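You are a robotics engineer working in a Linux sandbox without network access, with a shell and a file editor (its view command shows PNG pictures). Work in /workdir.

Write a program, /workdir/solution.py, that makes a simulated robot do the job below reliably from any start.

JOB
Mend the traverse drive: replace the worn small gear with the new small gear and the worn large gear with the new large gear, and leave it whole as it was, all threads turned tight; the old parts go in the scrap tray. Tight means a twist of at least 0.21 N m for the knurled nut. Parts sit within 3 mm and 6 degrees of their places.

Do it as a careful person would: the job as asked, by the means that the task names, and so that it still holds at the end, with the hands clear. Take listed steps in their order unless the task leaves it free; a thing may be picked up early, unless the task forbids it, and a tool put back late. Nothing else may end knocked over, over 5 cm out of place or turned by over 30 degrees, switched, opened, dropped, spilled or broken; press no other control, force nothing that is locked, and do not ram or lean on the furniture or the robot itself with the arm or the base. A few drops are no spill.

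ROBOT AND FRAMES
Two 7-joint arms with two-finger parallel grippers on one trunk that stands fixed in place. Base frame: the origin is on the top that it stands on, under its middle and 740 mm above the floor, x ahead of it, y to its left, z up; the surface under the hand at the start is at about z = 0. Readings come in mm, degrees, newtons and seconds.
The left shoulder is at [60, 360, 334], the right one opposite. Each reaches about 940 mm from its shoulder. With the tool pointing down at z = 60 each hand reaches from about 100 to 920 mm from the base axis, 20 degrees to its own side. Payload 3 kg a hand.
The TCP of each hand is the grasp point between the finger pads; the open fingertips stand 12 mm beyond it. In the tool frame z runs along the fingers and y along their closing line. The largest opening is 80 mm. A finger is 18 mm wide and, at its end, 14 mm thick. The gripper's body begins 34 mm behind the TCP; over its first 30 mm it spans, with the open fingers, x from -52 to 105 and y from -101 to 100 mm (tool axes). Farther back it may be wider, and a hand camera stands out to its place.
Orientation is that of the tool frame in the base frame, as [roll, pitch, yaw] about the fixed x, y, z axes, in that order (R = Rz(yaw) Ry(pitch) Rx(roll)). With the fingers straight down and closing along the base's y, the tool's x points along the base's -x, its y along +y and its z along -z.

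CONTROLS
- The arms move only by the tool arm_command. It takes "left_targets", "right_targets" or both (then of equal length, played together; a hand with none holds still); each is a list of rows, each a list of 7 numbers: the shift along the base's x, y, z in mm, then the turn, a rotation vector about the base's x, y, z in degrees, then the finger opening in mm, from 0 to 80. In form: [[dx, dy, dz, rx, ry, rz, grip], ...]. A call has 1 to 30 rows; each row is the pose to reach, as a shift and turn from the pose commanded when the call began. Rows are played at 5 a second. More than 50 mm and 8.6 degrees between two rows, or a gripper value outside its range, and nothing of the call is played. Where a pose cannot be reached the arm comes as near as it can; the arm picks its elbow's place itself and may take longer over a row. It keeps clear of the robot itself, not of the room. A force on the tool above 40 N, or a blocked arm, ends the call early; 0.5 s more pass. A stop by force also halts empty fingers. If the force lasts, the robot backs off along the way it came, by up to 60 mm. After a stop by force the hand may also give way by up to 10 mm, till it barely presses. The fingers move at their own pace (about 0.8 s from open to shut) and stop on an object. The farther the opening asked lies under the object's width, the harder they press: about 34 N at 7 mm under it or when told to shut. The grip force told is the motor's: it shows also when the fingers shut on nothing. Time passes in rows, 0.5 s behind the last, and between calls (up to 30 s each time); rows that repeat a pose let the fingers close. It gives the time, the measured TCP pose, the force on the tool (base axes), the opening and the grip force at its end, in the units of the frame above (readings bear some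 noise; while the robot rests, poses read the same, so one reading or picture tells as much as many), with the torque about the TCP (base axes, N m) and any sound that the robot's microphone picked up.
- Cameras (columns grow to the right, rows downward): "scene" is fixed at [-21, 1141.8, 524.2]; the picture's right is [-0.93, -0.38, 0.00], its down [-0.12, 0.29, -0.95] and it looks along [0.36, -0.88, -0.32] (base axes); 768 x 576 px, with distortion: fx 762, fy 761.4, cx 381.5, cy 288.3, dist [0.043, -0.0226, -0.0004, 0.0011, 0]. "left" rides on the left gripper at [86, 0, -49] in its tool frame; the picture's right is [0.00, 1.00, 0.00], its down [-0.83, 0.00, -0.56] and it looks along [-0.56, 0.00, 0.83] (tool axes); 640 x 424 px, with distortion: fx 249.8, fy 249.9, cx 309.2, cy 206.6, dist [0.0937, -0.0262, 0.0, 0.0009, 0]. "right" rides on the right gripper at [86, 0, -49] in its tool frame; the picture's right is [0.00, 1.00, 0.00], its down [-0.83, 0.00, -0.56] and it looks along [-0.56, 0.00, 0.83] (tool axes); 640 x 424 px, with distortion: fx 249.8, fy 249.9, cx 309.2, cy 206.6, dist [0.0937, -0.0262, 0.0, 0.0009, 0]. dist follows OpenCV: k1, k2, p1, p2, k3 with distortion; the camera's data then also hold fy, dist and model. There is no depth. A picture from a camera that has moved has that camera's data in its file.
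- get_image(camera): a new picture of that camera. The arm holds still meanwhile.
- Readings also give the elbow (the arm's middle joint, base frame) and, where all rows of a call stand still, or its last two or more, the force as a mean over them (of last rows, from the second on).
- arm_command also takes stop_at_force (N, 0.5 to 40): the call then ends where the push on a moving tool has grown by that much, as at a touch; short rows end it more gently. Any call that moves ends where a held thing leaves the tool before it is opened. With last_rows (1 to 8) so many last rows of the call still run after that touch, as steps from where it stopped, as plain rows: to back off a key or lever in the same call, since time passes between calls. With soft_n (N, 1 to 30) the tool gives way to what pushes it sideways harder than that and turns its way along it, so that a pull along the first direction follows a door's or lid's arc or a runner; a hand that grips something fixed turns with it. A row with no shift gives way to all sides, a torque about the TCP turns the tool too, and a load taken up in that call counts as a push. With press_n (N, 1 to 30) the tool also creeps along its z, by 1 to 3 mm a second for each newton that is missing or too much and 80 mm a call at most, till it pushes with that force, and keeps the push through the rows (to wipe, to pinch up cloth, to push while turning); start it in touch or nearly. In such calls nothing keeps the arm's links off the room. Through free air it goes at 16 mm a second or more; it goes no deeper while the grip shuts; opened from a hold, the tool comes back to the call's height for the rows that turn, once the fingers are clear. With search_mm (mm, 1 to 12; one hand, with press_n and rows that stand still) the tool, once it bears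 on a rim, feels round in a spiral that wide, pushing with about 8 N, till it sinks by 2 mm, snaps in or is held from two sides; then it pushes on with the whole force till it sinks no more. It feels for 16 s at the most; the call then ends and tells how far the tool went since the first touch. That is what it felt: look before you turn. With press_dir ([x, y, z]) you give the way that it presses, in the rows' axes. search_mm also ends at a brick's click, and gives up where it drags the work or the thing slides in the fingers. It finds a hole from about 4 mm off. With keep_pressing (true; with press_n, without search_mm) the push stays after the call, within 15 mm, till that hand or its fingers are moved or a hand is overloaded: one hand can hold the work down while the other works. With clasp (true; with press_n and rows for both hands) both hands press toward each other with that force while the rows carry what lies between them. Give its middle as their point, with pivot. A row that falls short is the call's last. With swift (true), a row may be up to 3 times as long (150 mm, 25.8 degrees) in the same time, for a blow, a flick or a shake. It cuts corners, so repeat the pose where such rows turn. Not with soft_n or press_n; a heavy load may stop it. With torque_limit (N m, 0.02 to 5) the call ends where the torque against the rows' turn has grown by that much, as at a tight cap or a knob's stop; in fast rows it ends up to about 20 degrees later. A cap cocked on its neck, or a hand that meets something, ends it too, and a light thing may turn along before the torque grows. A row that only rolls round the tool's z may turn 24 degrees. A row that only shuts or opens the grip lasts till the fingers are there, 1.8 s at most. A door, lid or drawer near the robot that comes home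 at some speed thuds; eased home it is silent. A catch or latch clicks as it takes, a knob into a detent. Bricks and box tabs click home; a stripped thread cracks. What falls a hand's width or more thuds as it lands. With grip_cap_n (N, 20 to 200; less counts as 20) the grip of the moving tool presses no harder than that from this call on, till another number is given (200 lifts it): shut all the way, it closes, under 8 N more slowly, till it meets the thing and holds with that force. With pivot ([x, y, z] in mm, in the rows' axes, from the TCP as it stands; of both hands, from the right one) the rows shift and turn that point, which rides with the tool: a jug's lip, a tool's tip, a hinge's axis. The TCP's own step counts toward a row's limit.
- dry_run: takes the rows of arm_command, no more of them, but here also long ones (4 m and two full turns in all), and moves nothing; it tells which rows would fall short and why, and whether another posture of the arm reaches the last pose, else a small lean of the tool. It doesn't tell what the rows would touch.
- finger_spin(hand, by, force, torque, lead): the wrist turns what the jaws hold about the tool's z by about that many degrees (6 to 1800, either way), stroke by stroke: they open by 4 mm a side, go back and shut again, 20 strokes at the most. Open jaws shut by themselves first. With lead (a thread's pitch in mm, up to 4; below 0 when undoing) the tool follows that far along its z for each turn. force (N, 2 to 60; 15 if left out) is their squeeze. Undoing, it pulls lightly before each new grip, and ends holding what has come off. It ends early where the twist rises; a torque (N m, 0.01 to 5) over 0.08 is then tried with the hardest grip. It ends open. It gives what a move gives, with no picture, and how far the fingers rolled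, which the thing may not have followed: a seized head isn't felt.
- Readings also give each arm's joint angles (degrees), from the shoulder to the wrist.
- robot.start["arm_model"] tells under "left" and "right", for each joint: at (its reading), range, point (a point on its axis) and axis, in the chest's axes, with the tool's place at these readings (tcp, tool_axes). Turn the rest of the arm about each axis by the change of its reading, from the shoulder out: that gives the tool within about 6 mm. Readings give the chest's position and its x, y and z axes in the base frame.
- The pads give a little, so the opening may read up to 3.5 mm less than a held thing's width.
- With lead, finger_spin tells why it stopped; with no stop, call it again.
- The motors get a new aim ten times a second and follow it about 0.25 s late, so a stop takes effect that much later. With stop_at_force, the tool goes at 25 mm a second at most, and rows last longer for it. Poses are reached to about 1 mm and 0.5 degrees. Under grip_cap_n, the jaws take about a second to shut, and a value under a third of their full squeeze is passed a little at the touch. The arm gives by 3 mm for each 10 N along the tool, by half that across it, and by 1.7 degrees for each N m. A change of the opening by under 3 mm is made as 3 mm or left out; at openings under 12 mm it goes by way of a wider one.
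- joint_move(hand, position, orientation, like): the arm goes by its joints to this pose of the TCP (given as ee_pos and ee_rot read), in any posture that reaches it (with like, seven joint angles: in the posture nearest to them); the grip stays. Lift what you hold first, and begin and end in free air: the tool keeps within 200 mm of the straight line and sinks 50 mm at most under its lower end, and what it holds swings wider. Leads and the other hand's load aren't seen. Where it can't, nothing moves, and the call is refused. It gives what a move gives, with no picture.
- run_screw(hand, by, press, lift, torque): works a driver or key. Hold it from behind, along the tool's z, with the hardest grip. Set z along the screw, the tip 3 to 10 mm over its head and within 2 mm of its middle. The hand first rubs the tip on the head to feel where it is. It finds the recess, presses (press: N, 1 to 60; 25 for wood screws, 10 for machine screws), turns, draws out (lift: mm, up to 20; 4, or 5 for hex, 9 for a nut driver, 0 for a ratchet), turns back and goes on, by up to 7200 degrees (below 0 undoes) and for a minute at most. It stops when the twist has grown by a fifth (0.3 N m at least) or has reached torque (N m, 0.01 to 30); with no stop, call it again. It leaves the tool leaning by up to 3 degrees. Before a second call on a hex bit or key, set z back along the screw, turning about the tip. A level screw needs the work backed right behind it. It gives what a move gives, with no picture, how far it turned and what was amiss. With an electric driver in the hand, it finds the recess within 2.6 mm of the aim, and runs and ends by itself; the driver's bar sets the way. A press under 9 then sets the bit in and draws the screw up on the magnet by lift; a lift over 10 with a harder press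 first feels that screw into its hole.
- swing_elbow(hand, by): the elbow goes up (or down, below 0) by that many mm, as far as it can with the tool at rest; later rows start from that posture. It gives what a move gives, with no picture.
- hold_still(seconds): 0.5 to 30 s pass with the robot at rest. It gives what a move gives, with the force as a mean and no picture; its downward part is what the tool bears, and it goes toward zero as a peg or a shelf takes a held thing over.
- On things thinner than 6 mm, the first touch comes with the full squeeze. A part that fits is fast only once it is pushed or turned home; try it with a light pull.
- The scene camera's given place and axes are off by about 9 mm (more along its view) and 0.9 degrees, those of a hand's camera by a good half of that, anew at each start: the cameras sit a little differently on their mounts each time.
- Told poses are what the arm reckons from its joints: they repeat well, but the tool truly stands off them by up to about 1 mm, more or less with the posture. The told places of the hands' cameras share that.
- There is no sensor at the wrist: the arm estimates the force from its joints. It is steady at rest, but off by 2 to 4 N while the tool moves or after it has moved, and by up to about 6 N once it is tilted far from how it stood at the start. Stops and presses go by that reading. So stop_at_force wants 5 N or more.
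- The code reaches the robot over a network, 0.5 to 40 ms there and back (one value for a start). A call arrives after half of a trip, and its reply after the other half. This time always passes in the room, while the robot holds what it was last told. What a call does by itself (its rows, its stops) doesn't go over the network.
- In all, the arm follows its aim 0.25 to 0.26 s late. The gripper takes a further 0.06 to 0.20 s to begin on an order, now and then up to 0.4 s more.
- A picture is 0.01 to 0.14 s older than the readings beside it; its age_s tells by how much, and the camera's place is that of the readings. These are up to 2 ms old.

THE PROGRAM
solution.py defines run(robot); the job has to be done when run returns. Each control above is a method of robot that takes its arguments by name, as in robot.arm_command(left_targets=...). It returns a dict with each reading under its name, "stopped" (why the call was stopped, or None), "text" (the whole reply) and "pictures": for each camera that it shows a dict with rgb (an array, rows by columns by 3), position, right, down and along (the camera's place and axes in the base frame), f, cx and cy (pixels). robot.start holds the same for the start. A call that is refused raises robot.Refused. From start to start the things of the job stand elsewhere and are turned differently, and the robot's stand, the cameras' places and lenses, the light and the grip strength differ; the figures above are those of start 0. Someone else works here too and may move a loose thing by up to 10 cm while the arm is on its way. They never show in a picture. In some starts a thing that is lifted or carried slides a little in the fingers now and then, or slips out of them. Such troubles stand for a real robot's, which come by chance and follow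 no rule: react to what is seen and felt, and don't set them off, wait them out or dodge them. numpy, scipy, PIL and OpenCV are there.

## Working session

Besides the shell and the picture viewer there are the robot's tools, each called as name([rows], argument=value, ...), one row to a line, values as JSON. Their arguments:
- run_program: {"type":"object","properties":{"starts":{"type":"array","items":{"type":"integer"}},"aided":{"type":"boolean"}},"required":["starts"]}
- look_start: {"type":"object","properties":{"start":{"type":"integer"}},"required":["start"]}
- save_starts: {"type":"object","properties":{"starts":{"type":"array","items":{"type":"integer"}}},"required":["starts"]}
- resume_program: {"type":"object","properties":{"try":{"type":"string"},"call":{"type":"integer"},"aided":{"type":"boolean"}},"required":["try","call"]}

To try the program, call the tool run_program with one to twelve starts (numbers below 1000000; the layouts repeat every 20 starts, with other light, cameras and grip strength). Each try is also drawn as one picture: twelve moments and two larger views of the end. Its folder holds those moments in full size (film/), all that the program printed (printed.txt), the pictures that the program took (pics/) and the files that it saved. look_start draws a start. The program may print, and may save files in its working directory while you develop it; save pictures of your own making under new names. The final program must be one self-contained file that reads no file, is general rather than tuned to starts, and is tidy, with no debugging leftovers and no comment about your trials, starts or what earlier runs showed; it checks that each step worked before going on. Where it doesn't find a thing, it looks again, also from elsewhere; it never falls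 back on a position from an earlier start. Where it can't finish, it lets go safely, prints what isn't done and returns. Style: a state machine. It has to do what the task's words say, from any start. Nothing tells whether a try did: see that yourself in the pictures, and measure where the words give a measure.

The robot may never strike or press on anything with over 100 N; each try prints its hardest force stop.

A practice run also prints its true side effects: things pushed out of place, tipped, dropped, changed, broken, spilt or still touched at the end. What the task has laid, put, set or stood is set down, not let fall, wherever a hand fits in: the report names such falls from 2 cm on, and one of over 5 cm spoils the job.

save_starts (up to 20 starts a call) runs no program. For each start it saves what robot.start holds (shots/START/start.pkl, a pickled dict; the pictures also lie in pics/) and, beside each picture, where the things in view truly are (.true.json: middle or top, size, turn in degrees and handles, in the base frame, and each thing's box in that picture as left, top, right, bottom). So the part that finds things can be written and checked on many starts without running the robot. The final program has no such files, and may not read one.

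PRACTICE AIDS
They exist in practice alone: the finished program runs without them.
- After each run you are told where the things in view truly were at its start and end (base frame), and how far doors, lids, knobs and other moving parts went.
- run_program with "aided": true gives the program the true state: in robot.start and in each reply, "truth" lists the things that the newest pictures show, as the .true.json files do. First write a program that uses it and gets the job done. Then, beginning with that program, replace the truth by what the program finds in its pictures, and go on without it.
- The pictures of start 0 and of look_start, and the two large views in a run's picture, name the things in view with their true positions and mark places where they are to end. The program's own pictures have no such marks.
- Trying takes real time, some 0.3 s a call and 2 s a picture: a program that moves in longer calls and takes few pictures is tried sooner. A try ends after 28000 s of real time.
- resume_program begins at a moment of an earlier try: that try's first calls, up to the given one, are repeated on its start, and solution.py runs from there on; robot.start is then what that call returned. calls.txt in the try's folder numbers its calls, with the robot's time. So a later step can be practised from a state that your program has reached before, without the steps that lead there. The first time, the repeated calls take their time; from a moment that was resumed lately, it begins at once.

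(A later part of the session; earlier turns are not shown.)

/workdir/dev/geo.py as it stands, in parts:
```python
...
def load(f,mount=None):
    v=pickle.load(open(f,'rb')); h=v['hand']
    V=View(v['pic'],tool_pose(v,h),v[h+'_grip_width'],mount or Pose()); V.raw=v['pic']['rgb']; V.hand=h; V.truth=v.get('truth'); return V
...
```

View /workdir/pics/m.png

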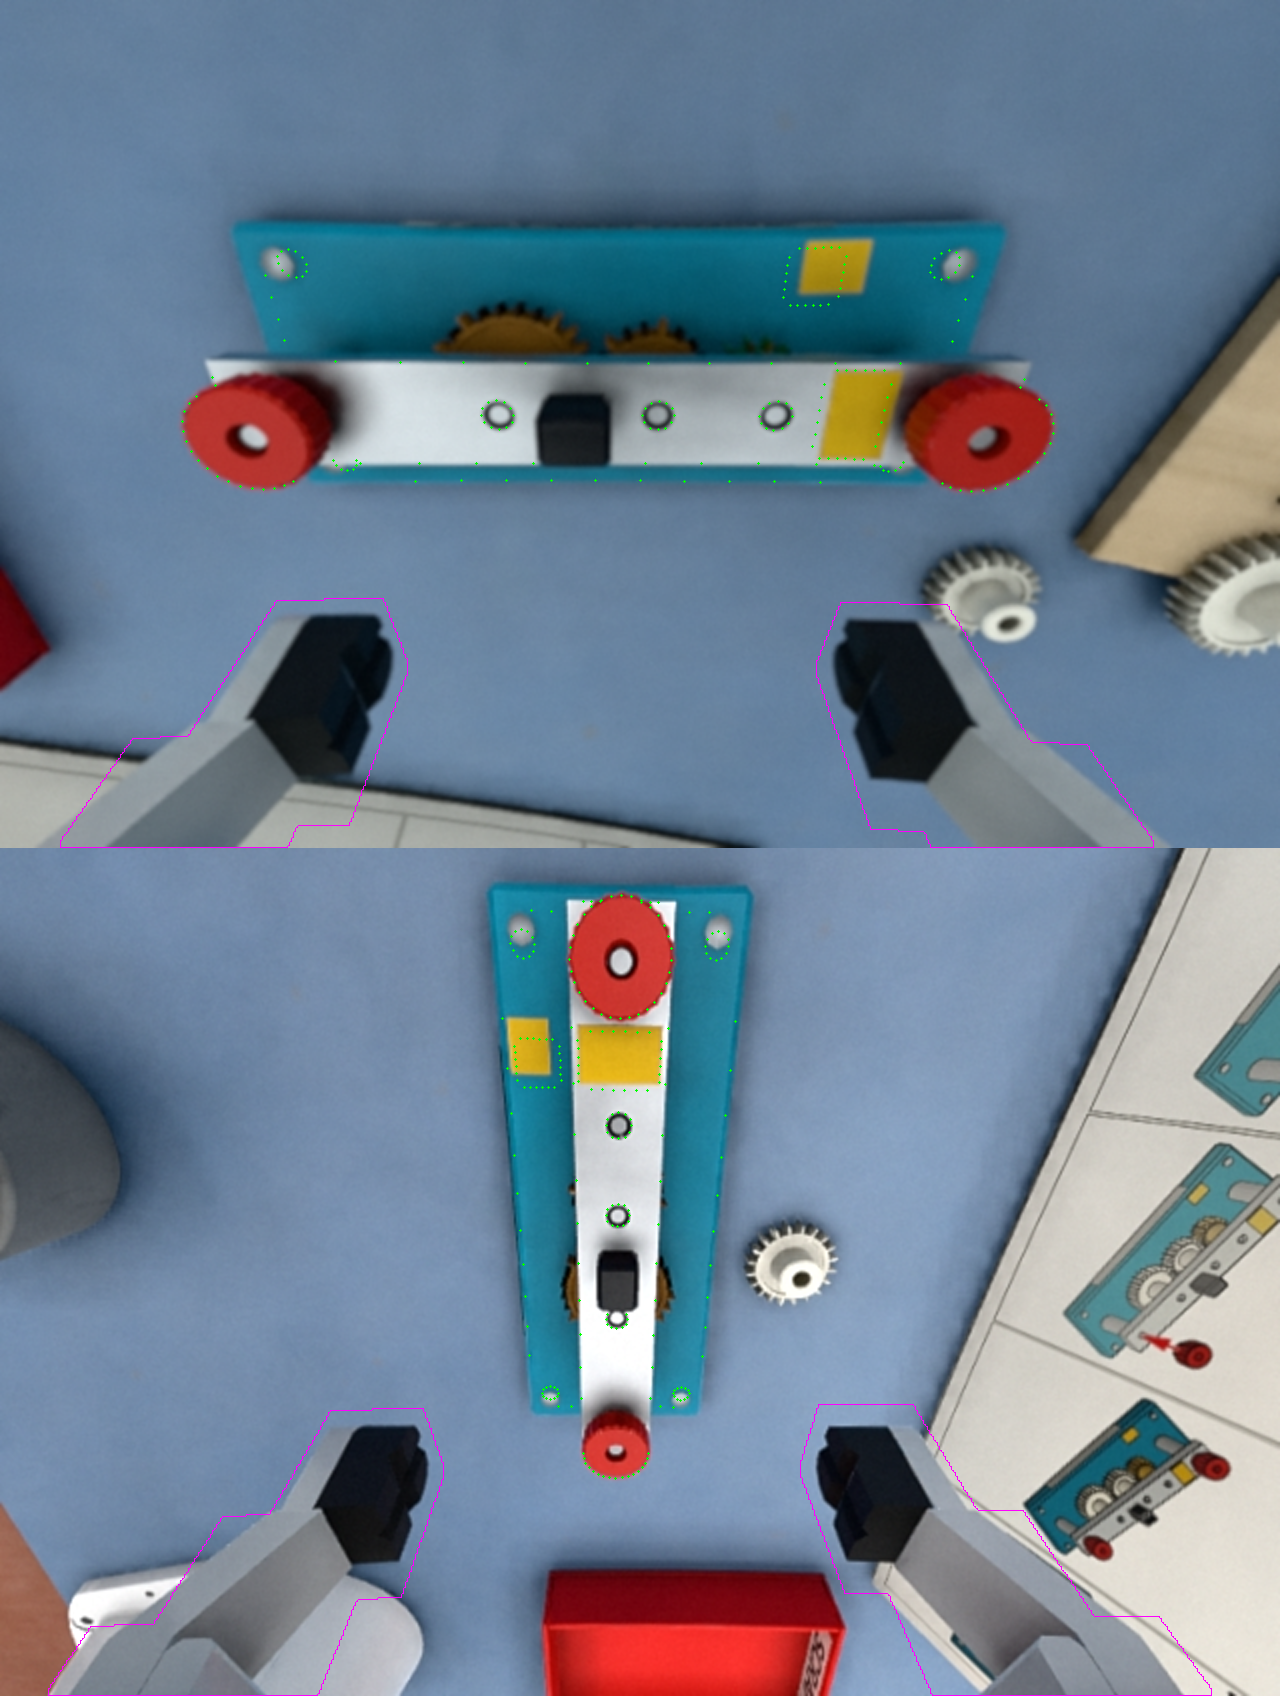

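```bash
cd /workdir && ls -la . src dev
```

```text
.:
total 48
drwxr-xr-x  8 agent agent 4096 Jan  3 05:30 .
drwxr-xr-x 22 root  root  4096 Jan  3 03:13 ..
drwxr-xr-x  2 agent agent 4096 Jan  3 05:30 dev
-rw-r--r--  1 agent agent  727 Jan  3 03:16 lay.py
drwxr-xr-x  2 agent agent 4096 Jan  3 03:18 pics
drwxr-xr-x 26 agent agent 4096 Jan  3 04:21 runs
drwxr-xr-x 22 agent agent 4096 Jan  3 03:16 shots
-rw-r--r--  1 agent agent 5407 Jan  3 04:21 solution.py
drwxr-xr-x  2 agent agent 4096 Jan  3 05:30 src
drwxr-xr-x  3 agent agent 4096 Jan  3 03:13 start0

dev:
total 64
drwxr-xr-x 2 agent agent 4096 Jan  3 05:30 .
drwxr-xr-x 8 agent agent 4096 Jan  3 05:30 ..
-rw-r--r-- 1 agent agent 3744 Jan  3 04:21 base.py
-rw-r--r-- 1 agent agent  798 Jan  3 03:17 e1.py
-rw-r--r-- 1 agent agent 1653 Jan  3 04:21 e10.py
-rw-r--r-- 1 agent agent  403 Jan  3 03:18 e2.py
-rw-r--r-- 1 agent agent  839 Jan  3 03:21 e3.py
-rw-r--r-- 1 agent agent 1188 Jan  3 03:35 e4.py
-rw-r--r-- 1 agent agent  254 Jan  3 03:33 e4b.py
-rw-r--r-- 1 agent agent 1020 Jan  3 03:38 e5.py
-rw-r--r-- 1 agent agent 1235 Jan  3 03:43 e6.py
-rw-r--r-- 1 agent agent 1217 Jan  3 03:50 e7.py
-rw-r--r-- 1 agent agent  932 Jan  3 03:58 e8.py
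-rw-r--r-- 1 agent agent 1876 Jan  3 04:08 e9.py
-rw-r--r-- 1 agent agent 2601 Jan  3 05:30 geo.py
-rw-r--r-- 1 agent agent  854 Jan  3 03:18 mont.py

src:
total 28
drwxr-xr-x 2 agent agent  4096 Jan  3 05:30 .
drwxr-xr-x 8 agent agent  4096 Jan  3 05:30 ..
-rw-r--r-- 1 agent agent  6224 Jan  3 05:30 a_core.py
-rw-r--r-- 1 agent agent 10843 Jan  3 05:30 c_view.py
```

```bash
cd /workdir && cat src/a_core.py && cat src/c_view.py
```

```text
"""Mends the traverse drive: swaps the two worn gears for the new ones and closes the drive again.

Lengths are in mm, angles in degrees, forces in N, all in the robot's base frame unless a name says otherwise.
"""
import itertools
from dataclasses import dataclass, field

import cv2
import numpy as np
from scipy.optimize import least_squares
from scipy.spatial.transform import Rotation

# ---------------------------------------------------------------- geometry

UP = np.array([0.0, 0.0, 1.0])


def turn(rotvec):
    return Rotation.from_rotvec(np.asarray(rotvec, float), degrees=True).as_matrix()


def rotvec_of(matrix):
    return Rotation.from_matrix(matrix).as_rotvec(degrees=True)


def yawed(angle):
    return turn([0, 0, angle])


def wrap(angle):
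    return (angle + 180) % 360 - 180


def bearing(vector):
    return float(np.degrees(np.arctan2(vector[1], vector[0])))


def apart(a, b):
    """Distance of two places as seen from above."""
    return float(np.hypot(a[0] - b[0], a[1] - b[1]))


def leaning_to(axis):
    """The least rotation that takes the vertical to the given axis."""
    pivot = np.cross(UP, axis)
    angle = np.degrees(np.arctan2(np.linalg.norm(pivot), axis[2]))
    return turn(pivot / np.linalg.norm(pivot) * angle if np.linalg.norm(pivot) > 1e-9 else [angle, 0, 0])


def pointing_down(heading, tilt=0.0):
    """Tool axes with the camera on the side of the heading; a tilt leans the body away from that side."""
    return yawed(heading) @ turn([180, 0, 0]) @ turn([0, tilt, 0])


def heading_of(tool_axes):
    return bearing(tool_axes[:, 1]) + 90


class Pose:
    def __init__(self, p=(0, 0, 0), R=None):
        self.p = np.array(p, float)
        self.R = np.eye(3) if R is None else R

    def __call__(self, points):
        return np.asarray(points, float) @ self.R.T + self.p

    def __mul__(self, other):
        return Pose(self(other.p), self.R @ other.R)

    def inv(self):
        return Pose(-self.R.T @ self.p, self.R.T)

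    def shifted(self, by):
        return Pose(self.p + by, self.R)

    def at_height(self, z):
        return Pose([self.p[0], self.p[1], z], self.R)

    def nudged(self, step):
        """Shifted by step[:3] and turned about its own origin by step[3:]."""
        return Pose(self.p + step[:3], turn(step[3:]) @ self.R)

    @property
    def axis(self):
        return self.R[:, 2]

    @property
    def tilt(self):
        return float(np.degrees(np.arccos(np.clip(self.R[2, 2], -1, 1))))

    @property
    def yaw(self):
        return bearing(self.R[:, 0])


class Box:
    def __init__(self, xs, ys, zs):
        spans = np.array([xs, ys, zs], float)
        self.middle, self.half = spans.mean(1), np.abs(spans[:, 1] - spans[:, 0]) / 2
        self.corners = np.array(list(itertools.product(*spans)))

    def distance(self, points):
        excess = np.abs(points - self.middle) - self.half
        return np.linalg.norm(np.maximum(excess, 0), axis=-1) + np.minimum(excess.max(-1), 0)

    def skin(self, pitch):
        """Points spread over the surface."""
        lines = [np.linspace(m - h, m + h, int(2 * h / pitch) + 2) for m, h in zip(self.middle, self.half)]
        points = np.array(list(itertools.product(*lines)))
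        return points[self.distance(points) > -1e-6]


class Cylinder:
    def __init__(self, radius, zs, y=0.0):
        self.radius, self.middle, self.half = radius, np.array([0, y, np.mean(zs)]), abs(zs[1] - zs[0]) / 2
        angles = np.linspace(0, 2 * np.pi, 24, endpoint=False)
        self.corners = np.array([[radius * np.cos(a), y + radius * np.sin(a), z] for z in zs for a in angles])

    def distance(self, points):
        q = points - self.middle
        excess = np.stack([np.hypot(q[..., 0], q[..., 1]) - self.radius, np.abs(q[..., 2]) - self.half], -1)
        return np.linalg.norm(np.maximum(excess, 0), axis=-1) + np.minimum(excess.max(-1), 0)

    def skin(self, pitch):
        return self.corners


@dataclass
class Edge:
    """A line on a thing at which a colour channel falls in the outward direction."""
    points: np.ndarray
    along: np.ndarray
    outward: np.ndarray
    channel: str
    weight: float = 1.0
    outline: bool = False  # shows only where the wall under it faces away from the camera


def circle(radius, z, channel, x=0.0, y=0.0, count=24, hole=False, **rest):
    angles = np.linspace(0, 2 * np.pi, count, endpoint=False)
    radial = np.c_[np.cos(angles), np.sin(angles), np.zeros(count)]
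    return Edge(radial * radius + [x, y, z], np.cross(UP, radial), -radial if hole else radial, channel, **rest)


def rectangle(xs, ys, z, channel, count=6, **rest):
    corners = np.array([[xs[0], ys[0], z], [xs[1], ys[0], z], [xs[1], ys[1], z], [xs[0], ys[1], z]], float)
    shares = np.linspace(0.15, 0.85, count)[:, None]
    sides = [(a, b - a) for a, b in zip(corners, np.roll(corners, -1, 0))]
    along = np.vstack([np.tile(d / np.linalg.norm(d), (count, 1)) for _, d in sides])
    return Edge(np.vstack([a + shares * d for a, d in sides]), along, np.cross(along, UP), channel, **rest)


class Shape:
    """What a thing looks like and the room it takes, in its own frame."""

    def __init__(self, solids, edges=()):
        self.solids, self.edges = list(solids), list(edges)

    def distance(self, points):
        return np.min([solid.distance(points) for solid in self.solids], axis=0)

    def skin(self, pitch=8.0):
        return np.vstack([solid.skin(pitch) for solid in self.solids])

    def joined(self, *others):
        """This shape with others, each given with its offset."""
        solids, edges = list(self.solids), list(self.edges)
        for shape, offset in others:
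            solids += [Moved(solid, offset) for solid in shape.solids]
            edges += [Edge(e.points + offset, e.along, e.outward, e.channel, e.weight, e.outline) for e in shape.edges]
        return Shape(solids, edges)


class Moved:
    def __init__(self, solid, offset):
        self.solid, self.offset, self.corners = solid, np.array(offset, float), solid.corners + offset

    def distance(self, points):
        return self.solid.distance(points - self.offset)

    def skin(self, pitch):
        return self.solid.skin(pitch) + self.offset


# ---------------------------------------------------------------- pictures

TABLE_RGB = np.array([100.0, 130.0, 170.0])
CHANNELS = {"light": [0.4, 0.5, 0.1], "red": [1, -0.5, -0.5], "yellow": [0.5, 0.5, -1], "teal": [-1, 1, 0],
            "pale": [1, -1, 0], "warm": [1, 0, -1]}


def tool_pose(reading, side):
    angles = Rotation.from_euler("xyz", reading[side + "_ee_rot"], degrees=True)
    return Pose(reading[side + "_ee_pos"], angles.as_matrix())


class View:
    """A hand camera's picture, balanced on the table's colour, with where it was taken from."""

    def __init__(self, picture, tool, opening, mount):
        self.tool, self.opening, self.mount = tool, opening, mount
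        axes = Rotation.from_matrix(np.column_stack([picture[k] for k in ("right", "down", "along")]))
        self.told = Pose(picture["position"], axes.as_matrix())
        self.focal = np.array([picture["f"], picture.get("fy", picture["f"])], float)
        self.centre = np.array([picture["cx"], picture["cy"]], float)
        self.lens = np.array(picture.get("dist", np.zeros(5)), float)
        rgb = cv2.GaussianBlur(np.asarray(picture["rgb"], np.float32), (0, 0), 0.7)
        red, green, blue = (rgb[..., k] + 1 for k in range(3))
        table = (red > 0.4 * blue) & (red < 0.85 * blue) & (green > 0.62 * blue) & (green < 0.93 * blue) & (blue > 50)
        self.rgb = rgb * (TABLE_RGB / np.median(rgb[table], axis=0) if table.sum() > 2000 else 1)
        self.rgb = self.rgb.astype(np.float32)
        self.size = np.array(rgb.shape[1::-1])
        self._channels = {}
        self.place_camera(mount)

    def place_camera(self, mount):
        """Takes the camera to sit off its told place by the given pose."""
        self.mount, self.camera = mount, self.told * mount
        self.fingers = self.cover(finger_shape(self.opening), self.tool, margin=3)

    def channel(self, name):
        if name not in self._channels:
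            self._channels[name] = self.rgb @ np.array(CHANNELS[name], np.float32)
        return self._channels[name]

    def project(self, points, camera=None):
        q = (camera or self.camera).inv()(points)
        xy = q[..., :2] / np.maximum(q[..., 2:], 1.0)
        x, y = xy[..., 0], xy[..., 1]
        r2 = np.minimum(x * x + y * y, 3.0)
        k1, k2, p1, p2, k3 = self.lens
        scale = 1 + r2 * (k1 + r2 * (k2 + r2 * k3))
        bent = np.stack([x * scale + 2 * p1 * x * y + p2 * (r2 + 2 * x * x),
                         y * scale + p1 * (r2 + 2 * y * y) + 2 * p2 * x * y], -1)
        return np.clip(bent * self.focal + self.centre, -3000, 3000)

    def on_plane(self, pixel, z):
        """The point at that height which the pixel shows."""
        matrix = np.array([[self.focal[0], 0, self.centre[0]], [0, self.focal[1], self.centre[1]], [0, 0, 1]])
        xy = cv2.undistortPoints(np.array([[pixel]], float), matrix, self.lens)[0, 0]
        ray = self.camera.R @ np.r_[xy, 1]
        return self.camera.p + ray * (z - self.camera.p[2]) / min(ray[2], -1e-3)

    def scale_at(self, point):
        """Pixels to the mm."""
        return self.focal[0] / max(self.camera.inv()(point)[2], 10.0)

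    def sample(self, image, pixels):
        flat = np.asarray(pixels, np.float32).reshape(-1, 2)
        rows = np.resize(flat, (len(flat) // 512 + 1, 512, 2))
        values = cv2.remap(image, rows, None, cv2.INTER_LINEAR, borderMode=cv2.BORDER_REPLICATE)
        return values.reshape(-1, *image.shape[2:])[:len(flat)].reshape(pixels.shape[:-1] + image.shape[2:])

    def shows(self, pixels):
        """Which pixels lie in the picture and not behind a finger."""
        inside = np.all((pixels > 2) & (pixels < self.size - 3), axis=-1)
        return inside & (self.sample(self.fingers, pixels) == 0)

    def cover(self, shape, pose, margin=0):
        """The mask of the pixels that a shape covers."""
        mask = np.zeros(self.size[::-1], np.uint8)
        for solid in shape.solids:
            points = pose(solid.skin(25.0))
            points = points[self.camera.inv()(points)[:, 2] > 15]
            if len(points) > 2:
                cv2.fillConvexPoly(mask, cv2.convexHull(np.round(self.project(points)).astype(np.int32)), 1)
        return cv2.dilate(mask, np.ones((2 * margin + 1,) * 2, np.uint8)) if margin else mask


class Trace:
    """The edges of a shape that one view can show, and where the picture has them."""

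    def __init__(self, view, shape, pose, screens=()):
        self.view = view
        eye = pose.inv()(view.camera.p)
        stack = {k: np.vstack([getattr(e, k) for e in shape.edges]) for k in ("points", "along", "outward")}
        owner = np.concatenate([[k] * len(e.points) for k, e in enumerate(shape.edges)])
        to_eye = eye - stack["points"]
        to_eye /= np.linalg.norm(to_eye, axis=1, keepdims=True)
        sight = stack["points"][:, None] + to_eye[:, None] * np.geomspace(2.5, 70, 16)[:, None]
        keep = (to_eye[:, 2] > 0.15) & (shape.distance(sight).min(1) > 0.2)
        for screen, place in screens:
            keep &= screen.distance(place.inv()(pose(sight))).min(1) > 1.0
        facing = np.sum(to_eye * stack["outward"], 1) > 0.03
        keep &= ~(np.array([e.outline for e in shape.edges])[owner] & facing)
        keep &= view.shows(view.project(pose(stack["points"])))
        self.points, along, outward, self.owner = (a[keep] for a in (*stack.values(), owner))
        self.pixels = view.project(pose(self.points))
        tangent = view.project(pose(self.points + 0.2 * along)) - self.pixels
        self.normal = tangent[:, ::-1] * [1, -1] / (np.linalg.norm(tangent, axis=1, keepdims=True) + 1e-9)
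        side = view.project(pose(self.points + 0.2 * outward)) - self.pixels
        self.normal *= np.where(np.sum(side * self.normal, 1) < 0, -1, 1)[:, None]
        self.channels = np.array([e.channel for e in shape.edges])[self.owner]
        self.weight = np.array([e.weight for e in shape.edges])[self.owner]
        self.found = self.strength = None

    def fall(self, pixels):
        """How much each point's channel falls across the edge, at pixels[point, ...]."""
        fall = np.zeros(pixels.shape[:-1], np.float32)
        normal = self.normal.reshape((-1,) + (1,) * (pixels.ndim - 2) + (2,))
        for name in set(self.channels):
            rows, image = self.channels == name, self.view.channel(name)
            fall[rows] = (self.view.sample(image, pixels[rows] - normal[rows])
                          - self.view.sample(image, pixels[rows] + normal[rows]))
        return fall

    def slide(self, reach):
        """Shifts the whole trace in the picture to where it fits best, and tells how well it does."""
        if not len(self.points):
            return 0.0
        steps = np.arange(-reach, reach + 0.1, 1.5)
        shifts = np.array(list(itertools.product(steps, steps)))
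        score = self.weight @ np.tanh(self.fall(self.pixels[:, None] + shifts) / 25)
        self.pixels = self.pixels + shifts[score.argmax()]
        return float(score.max() / self.weight.sum())

    def snap(self, reach):
        """Looks for each point's edge along its normal."""
        steps = np.arange(-reach - 0.5, reach + 0.6, 0.5)
        fall = self.fall(self.pixels[:, None] + steps[:, None] * self.normal[:, None])
        peak = (fall[:, 1:-1] >= fall[:, :-2]) & (fall[:, 1:-1] > fall[:, 2:])
        best = np.argmax(peak * fall[:, 1:-1] * np.exp(-0.5 * (steps[1:-1] / reach) ** 2), axis=1)
        rows = np.arange(len(best))
        before, top, after = (fall[rows, best + k] for k in range(3))
        offset = steps[best + 1] + np.clip(0.25 * (before - after) / np.minimum(before - 2 * top + after, -1e-6), -1, 1)
        self.found = self.pixels + offset[:, None] * self.normal
        self.strength = np.where(peak[rows, best], np.clip((top - 3) / 15, 0, 1), 0)

    def misses(self, pose, camera=None):
        return np.sum((self.view.project(pose(self.points), camera) - self.found) * self.normal, 1)

    def residuals(self, pose, camera=None):
        return self.misses(pose, camera) * self.strength * np.sqrt(self.weight)

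    def support(self, pose):
        """The weight of the points whose edge lies where the pose puts it."""
        return float(np.sum(self.weight * self.strength * (np.abs(self.misses(pose)) < 1.0)))


def solve(residuals, count):
    """The parameters that make the residuals least; gross ones count for little."""
    def softened(x):
        measured, priors = residuals(x)
        return np.r_[np.sign(measured) * 0.7 * np.sqrt(np.log1p((measured / 0.7) ** 2)), priors]
    return least_squares(softened, np.zeros(count), method="lm", max_nfev=12 * count).x


def fit(shape, pose, views, spread, screens=(), slide=0.0, reaches=(4, 2.5, 1.5)):
    """Fits a shape's edges to views. spread: how far (x, y, z, three turns) may lie off the pose; 0 holds one fast.

    Gives the pose and the share of the edges in sight that agree with it.
    """
    free, spread, step = np.flatnonzero(spread), np.array(spread, float), np.zeros(6)

    def stepped(x):
        total = step.copy()
        total[free] += x
        return total

    def residuals(x):
        total = stepped(x)
        at = pose.nudged(total)
        return np.concatenate([trace.residuals(at) for trace in traces]), total[free] / spread[free]

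    for round_, reach in enumerate(reaches):
        traces = [trace for trace in (Trace(v, shape, pose.nudged(step), screens) for v in views) if len(trace.points) > 5]
        if not traces:
            return pose, 0.0
        for trace in traces:
            if slide and round_ == 0:
                trace.slide(slide)
            trace.snap(reach)
        if len(free):
            step = stepped(solve(residuals, len(free)))
    pose = pose.nudged(step)
    return pose, sum(t.support(pose) for t in traces) / sum(t.weight.sum() for t in traces)


def calibrate(shape, pose, views):
    """Finds how a camera truly sits on its mount, and the place of a thing on the table, from views all round it."""
    state = np.zeros(9)

    def unpack(x):
        return Pose().nudged(x[:6]), pose.nudged(np.r_[x[6:8], 0, 0, 0, x[8]])

    def residuals(x):
        mount, at = unpack(state + x)
        priors = (state + x) / [5, 5, 5, 0.5, 0.5, 0.5, 20, 20, 5]
        return np.concatenate([t.residuals(at, t.view.told * mount) for t in traces]), priors

    for slide, reach in ((21, 5), (6, 4), (0, 2.5), (0, 1.5)):
        traces = [Trace(view, shape, unpack(state)[1]) for view in views]
        for trace in traces:
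            if slide:
                trace.slide(slide)
            trace.snap(reach)
        state = state + solve(residuals, 9)
        mount, at = unpack(state)
        for view in views:
            view.place_camera(mount)
    return mount, at, min(t.support(at) / max(t.weight.sum(), 1) for t in traces)
```

```bash
cd /workdir && cat dev/geo.py && cat dev/base.py && cat dev/mont.py && ls runs
```

```text
import sys,pickle,glob,time
exec(open('/workdir/src/a_core.py').read()); exec(open('/workdir/src/c_view.py').read())
sys.path.insert(0,'/workdir/dev'); from mont import mont
def finger_shape(opening):
    h=opening/2
    return Shape([b for s in(-1,1) for b in(Box((-9,9),(s*(h-1),s*(h+14)),(-10,12)),Box((-10,10),(s*(h+7),s*(h+20)),(-24,-8)),Box((-11,11),(s*(h+10),s*(h+27)),(-45,-22)))])
def load(f,mount=None):
    v=pickle.load(open(f,'rb')); h=v['hand']
    V=View(v['pic'],tool_pose(v,h),v[h+'_grip_width'],mount or Pose()); V.raw=v['pic']['rgb']; V.hand=h; V.truth=v.get('truth'); return V
def draw(V,items,sc=2,mask=False):
    im=cv2.resize(V.raw[...,::-1].copy(),None,fx=sc,fy=sc,interpolation=cv2.INTER_CUBIC)
    for shape,pose in items:
        t=Trace(V,shape,pose)
        for p in t.pixels: cv2.circle(im,tuple(np.round((p+.5)*sc-.5).astype(int)),1,(0,255,0),-1)
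    if mask:
        cs,_=cv2.findContours(cv2.resize(V.fingers,None,fx=sc,fy=sc),cv2.RETR_LIST,cv2.CHAIN_APPROX_SIMPLE); cv2.drawContours(im,cs,-1,(255,0,255),1)
    return im
G=dict(pz=14.,bx=36.,by=104.,br=4.3,yx0=-42.,yx1=-24.,yy0=55.,yy1=73.,bz=51.,qx=14.,qy0=58.,qy1=76.,h0=-35.,h1=12.,h2=46.,hr=4.6,nr=14.5,nz=67.,ny=94.,ex=16.,ey=110.,px=46.,py=114.,pe=13.)
def model(g):
    e=[circle(g['br'],g['pz'],'pale',sx*g['bx'],sy*g['by'],count=12) for sx in(-1,1) for sy in(-1,1)]
    e+=[rectangle((g['yx0'],g['yx1']),(g['yy0'],g['yy1']),g['pz'],'yellow'),rectangle((-g['qx'],g['qx']),(g['qy0'],g['qy1']),g['bz'],'yellow')]
    e+=[circle(g['hr'],g['bz'],'light',0,g[k],count=12,hole=True) for k in('h0','h1','h2')]
    e+=[circle(g['nr'],g['nz'],'red',0,s*g['ny'],count=32,outline=True) for s in(-1,1)]
    e+=[rectangle((-g['ex'],g['ex']),(-g['ey'],g['ey']),g['bz'],'light',count=10,weight=.5),rectangle((-g['px'],g['px']),(-g['py'],g['py']),g['pe'],'teal',count=10,outline=True,weight=.5)]
    s=[Box((-16,16),(-110,110),(44,50.7)),Box((-10,10),(-22,-2),(51,70)),Cylinder(14,(55,66.7),94),Cylinder(14,(55,66.7),-94),Cylinder(10,(14,44),94),Cylinder(10,(14,44),-94)]
    return Shape(s,e)
if __name__=='__main__':
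    ims=[]
    for s in(20,22):
        T=pickle.load(open(f'/workdir/runs/013_start{s}/truth.pkl','rb')); D=Pose(np.r_[T['shaft bridge']['centre'][:2],0])
        vs=[load(f'/workdir/runs/013_start{s}/v_cl{i}.pkl') for i in range(3)]
        t=time.time(); m,at,q=calibrate(model(G),D,vs); print(m.p.round(2),rotvec_of(m.R).round(2),(at.p-D.p).round(2),round(at.yaw,2),round(q,2),time.time()-t)
        ims+=[draw(v,[(model(G),at)],2,True) for v in vs]
    mont([ims[0],ims[4]],'/workdir/pics/m.png',1)
import time, pickle
import numpy as np, cv2
from scipy.spatial.transform import Rotation as Rot
def down(yaw, tilt=0.0):
    return Rot.from_euler('z',yaw,degrees=True)*Rot.from_euler('x',180,degrees=True)*Rot.from_euler('y',tilt,degrees=True)
SH={'left':np.array([60,360.]),'right':np.array([60,-360.])}
def wrap(a): return (a+180)%360-180
def az(h,p): d=np.array(p[:2])-SH[h]; return np.degrees(np.arctan2(d[1],d[0]))
def head(R): x=R.apply([0,1,0]); return np.degrees(np.arctan2(x[1],x[0]))+90
class A:
    quiet=0
    def __init__(s,robot):
        s.r=robot; s.last=robot.start
        if 'left_ee_pos' not in s.last: s.last=robot.hold_still(seconds=0.5)
        s.g={h:min(80,s.last[h+'_grip_width']) for h in('left','right')}; s.n=0; s.log=[]
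    def pose(s,h):
        return np.array(s.last[h+'_ee_pos'],float),Rot.from_euler('xyz',s.last[h+'_ee_rot'],degrees=True)
    def call(s,name,**k):
        t=time.time(); r=getattr(s.r,name)(**k)
        if 'left_ee_pos' in r: s.last=r
        return r
    def go(s,h,p=None,R=None,g=None,step=40,astep=8,hold=0,**k):
        p0,R0=s.pose(h)
        p=p0 if p is None else np.array(p,float); R=R0 if R is None else R
        if g is not None: s.g[h]=g
        tw=wrap(head(R)-head(R0)); sg=1 if h=='left' else -1
        q7=s.last[h+'_joint angles'][6]+sg*(tw-(az(h,p)-az(h,p0)))
        if q7>135: tw-=sg*360
        if q7<-225: tw+=sg*360
        sw=(Rot.from_euler('z',-tw,degrees=True)*R*R0.inv()).as_rotvec(degrees=True); d=p-p0
        n=int(max(1,np.ceil(np.linalg.norm(d)/step),np.ceil(np.hypot(tw,np.linalg.norm(sw))/astep)))
        P=[(d*i/n,Rot.from_euler('z',tw*i/n,degrees=True)*Rot.from_rotvec(sw*i/n,degrees=True)) for i in range(1,n+1)]
        P+=[P[-1]]*hold
        b=(np.zeros(3),Rot.identity())
        for j in range(0,len(P),30):
            rows=[[*map(float,q-b[0]),*map(float,(Q*b[1].inv()).as_rotvec(degrees=True)),float(s.g[h])] for q,Q in P[j:j+30]]
            r=s.call('arm_command',**{h+'_targets':rows},**k); b=P[j:j+30][-1]
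            if r['stopped']: break
        if s.quiet<1 or np.linalg.norm(s.pose(h)[0]-p)>3 or r["stopped"]: s.show(h,"go",p)
        return r
    def show(s,h,tag='',p=None):
        r=s.last
        ex=[l for l in r['text'].split('\n') if not l.startswith(('time_s','left_','right_','chest','left joints','right joints'))]
        print(tag,h[0],'' if p is None else np.round(p,1),'t',r['time_s'],r[h+'_ee_pos'],r[h+'_ee_rot'],'F',r[h+'_wrist_force'],'M',r[h+'_moment'],'w',r[h+'_grip_width'],r[h+'_gripper_force'],'q',[int(v) for v in r[h+'_joint angles']],*ex)
    def look(s,h,tag):
        r=s.call('get_image',camera=h)
        rec={k:v for k,v in s.last.items() if k!='pictures'}; rec['pic']=r['pictures'][h]; rec['hand']=h; rec['truth']=r.get('truth')
        pickle.dump(rec,open(f'v_{tag}.pkl','wb')); return r
def tr(r,*names):
    print('   truth',[(t['name'],t['centre'],t['yaw'],t['tilt']) for t in r.get('truth',[]) if any(n in t['name'] for n in names) and 'centre' in t])
def dry(a,h,poses,g=40):
    p0,R0=a.pose(h); sg=1 if h=='left' else -1
    rows=[]; pc,Rc,q7=p0,R0,a.last[h+'_joint angles'][6]
    for p,R in poses:
        p=np.array(p,float); tw=wrap(head(R)-head(Rc)); q=q7+sg*(tw-(az(h,p)-az(h,pc)))
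        if q>135: tw-=sg*360; q-=360
        if q<-225: tw+=sg*360; q+=360
        sw=(Rot.from_euler('z',-tw,degrees=True)*R*Rc.inv()).as_rotvec(degrees=True)
        n=int(max(1,np.ceil(abs(tw)/90)))
        for i in range(1,n+1):
            Q=Rot.from_euler('z',tw*i/n,degrees=True)*Rot.from_rotvec(sw*i/n,degrees=True)*Rc
            rows.append([*map(float,pc+(p-pc)*i/n-p0),*map(float,(Q*R0.inv()).as_rotvec(degrees=True)),g])
        pc,Rc,q7=p,R,q
    return a.r.dry_run(**{h+'_targets':rows})
import sys,pickle,cv2,numpy as np,glob
def mont(ims,out,cols=2,scale=1.0,labels=None):
    ims=[cv2.resize(i,None,fx=scale,fy=scale,interpolation=cv2.INTER_CUBIC if scale>1 else cv2.INTER_AREA) for i in ims]
    h=max(i.shape[0] for i in ims); w=max(i.shape[1] for i in ims); rows=(len(ims)+cols-1)//cols
    o=np.zeros((rows*h,cols*w,3),np.uint8)
    for k,i in enumerate(ims):
        o[k//cols*h:k//cols*h+i.shape[0],k%cols*w:k%cols*w+i.shape[1]]=i
        if labels: cv2.putText(o,str(labels[k]),(k%cols*w+3,k//cols*h+14),0,0.5,(0,255,255),1)
    cv2.imwrite(out,o)
if __name__=='__main__':
    out=sys.argv[1]; cols=int(sys.argv[2]); sc=float(sys.argv[3]); fs=sys.argv[4:]
    ims=[pickle.load(open(f,'rb'))['pic']['rgb'][...,::-1].copy() if f.endswith('pkl') else cv2.imread(f) for f in fs]
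    mont(ims,out,cols,sc,[f.split('/')[-1] for f in fs])
002_start1
003_start0
004_start0
005_start0
006_start0
007_start0
008_start0
009_start0
010_start0
011_start0
012_start0
013_start20
013_start21
013_start22
013_start23
013_start24
013_start25
013_start26
013_start27
013_start28
013_start29
013_start30
013_start31
014_start0
```

```bash
cd /workdir && python dev/mont.py pics/m.png 3 1 runs/013_start20/v_{sR1,sL1,sL2,cl0,cl1,cl2,gs0,gs1,gl0}.pkl; python - <<'E'
import pickle
T=pickle.load(open('/workdir/runs/013_start20/truth.pkl','rb'))
for k,v in T.items(): print(k,v)
E
cat dev/e9.py
```

```text
small gear {'name': 'small gear', 'centre': [376.0, 230.0, 12.0], 'size': [43.0, 43.0, 24.0], 'yaw': 133.0, 'tilt': 0, 'foot_top_z': [0.0, 24.0]}
large gear {'name': 'large gear', 'centre': [364.0, 324.0, 24.0], 'size': [56.0, 55.0, 24.0], 'yaw': 175.0, 'tilt': 0, 'foot_top_z': [12.0, 36.0]}
shaft bridge {'name': 'shaft bridge', 'centre': [270.0, 70.0, 57.0], 'size': [220.0, 32.0, 26.0], 'yaw': -90.0, 'tilt': 0, 'foot_top_z': [44.0, 70.0]}
knurled nut {'name': 'knurled nut', 'centre': [270.0, -24.0, 59.0], 'size': [30.0, 29.0, 16.0], 'yaw': -90.0, 'tilt': 0, 'foot_top_z': [51.0, 67.0]}
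worn small gear {'name': 'worn small gear', 'centre': [270.0, 82.0, 30.0], 'size': [43.0, 43.0, 24.0], 'yaw': -90.0, 'tilt': 0, 'foot_top_z': [18.0, 42.0]}
worn large gear {'name': 'worn large gear', 'centre': [270.0, 35.0, 30.0], 'size': [56.0, 55.0, 24.0], 'yaw': -90.0, 'tilt': 0, 'foot_top_z': [18.0, 42.0]}
leaflet {'name': 'leaflet', 'centre': [619.0, -70.0, 133.0], 'size': [420.0, 193.0, 265.0], 'yaw': -105.0, 'tilt': 0, 'foot_top_z': [0.0, 265.0]}
spares board {'name': 'spares board', 'centre': [280.0, 330.0, 12.0], 'size': [100.0, 170.0, 24.0], 'yaw': -103.0, 'tilt': 0, 'foot_top_z': [0.0, 24.0]}
scrap tray {'name': 'scrap tray', 'centre': [320.0, -270.0, 18.0], 'size': [150.0, 190.0, 35.0], 'yaw': -90.0, 'tilt': 0, 'foot_top_z': [0.0, 35.0]}
brass pinion {'name': 'brass pinion', 'centre': [270.0, 116.0, 30.0], 'size': [32.0, 31.0, 24.0], 'yaw': -90.0, 'tilt': 0, 'foot_top_z': [18.0, 42.0]}
dished disc {'name': 'dished disc', 'centre': [320.0, -997.0, 25.0], 'size': [42.0, 40.0, 7.0], 'yaw': -90.0, 'tilt': 0, 'foot_top_z': [21.0, 28.0]}
def run(robot):
    a=A(robot)
    T={}
    def upd(r):
        for t in r.get('truth') or []:
            if 'centre' in t: T[t['name']]=t
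    upd(robot.start)
    def look(h,tag): upd(a.look(h,tag))
    def park(h):
        s=1 if h=='left' else -1
        p,R=a.pose(h)
        if p[2]<330: a.go(h,[p[0],p[1],340],down(head(R)))
        a.go(h,[400,s*400,340],down(180))
        a.go(h,[230,s*700,340],down(180+s*20))
    for h in('left','right'):
        p,R=a.pose(h); a.go(h,[p[0],p[1],max(p[2],340)])
    a.go('right',[400,-400,340]); a.go('right',[380,-200,290],down(180,25)); look('right','sR1'); park('right')
    a.go('left',[400,330,340]); a.go('left',[400,330,290],down(180,25)); look('left','sL2')
    a.go('left',[350,80,290],down(180,25)); look('left','sL1')
    D=np.array(T['shaft bridge']['centre']); D[2]=0
    for h,ps in(('left',(180,90,0)),('right',(180,270,360))):
        a.go(h,D+[20,0,300],down(180))
        for i,psi in enumerate(ps):
            u=np.array([np.cos(np.radians(psi)),np.sin(np.radians(psi)),0])
            a.go(h,D+[0,0,(130,170,150)[i]]-u*(15,0,15)[i],down(psi,(10,10,10)[i])); look(h,'c%s%d'%(h[0],i))
        a.go(h,D+[0,0,200],down(180))
        for n in('small gear','large gear'):
            if n not in T: continue
            g=np.array(T[n]['centre']); d={k:np.linalg.norm(g[:2]-SH[k]) for k in SH}
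            best='left' if d['left']>330 or d['right']>790 else 'right'
            if best!=h: continue
            for j,psi in enumerate((180,130 if h=='left' else 240)):
                u=np.array([np.cos(np.radians(psi)),np.sin(np.radians(psi)),0])
                a.go(h,[g[0],g[1],170],down(psi)); a.go(h,np.r_[g[:2],100]-u*(0,15)[j],down(psi)); look(h,'g%s%d'%(n[0],j))
            a.go(h,[g[0],g[1],170],down(180))
        a.go(h,D+[20,0,200],down(180))
        park(h)
    pickle.dump(T,open('truth.pkl','wb'))
```

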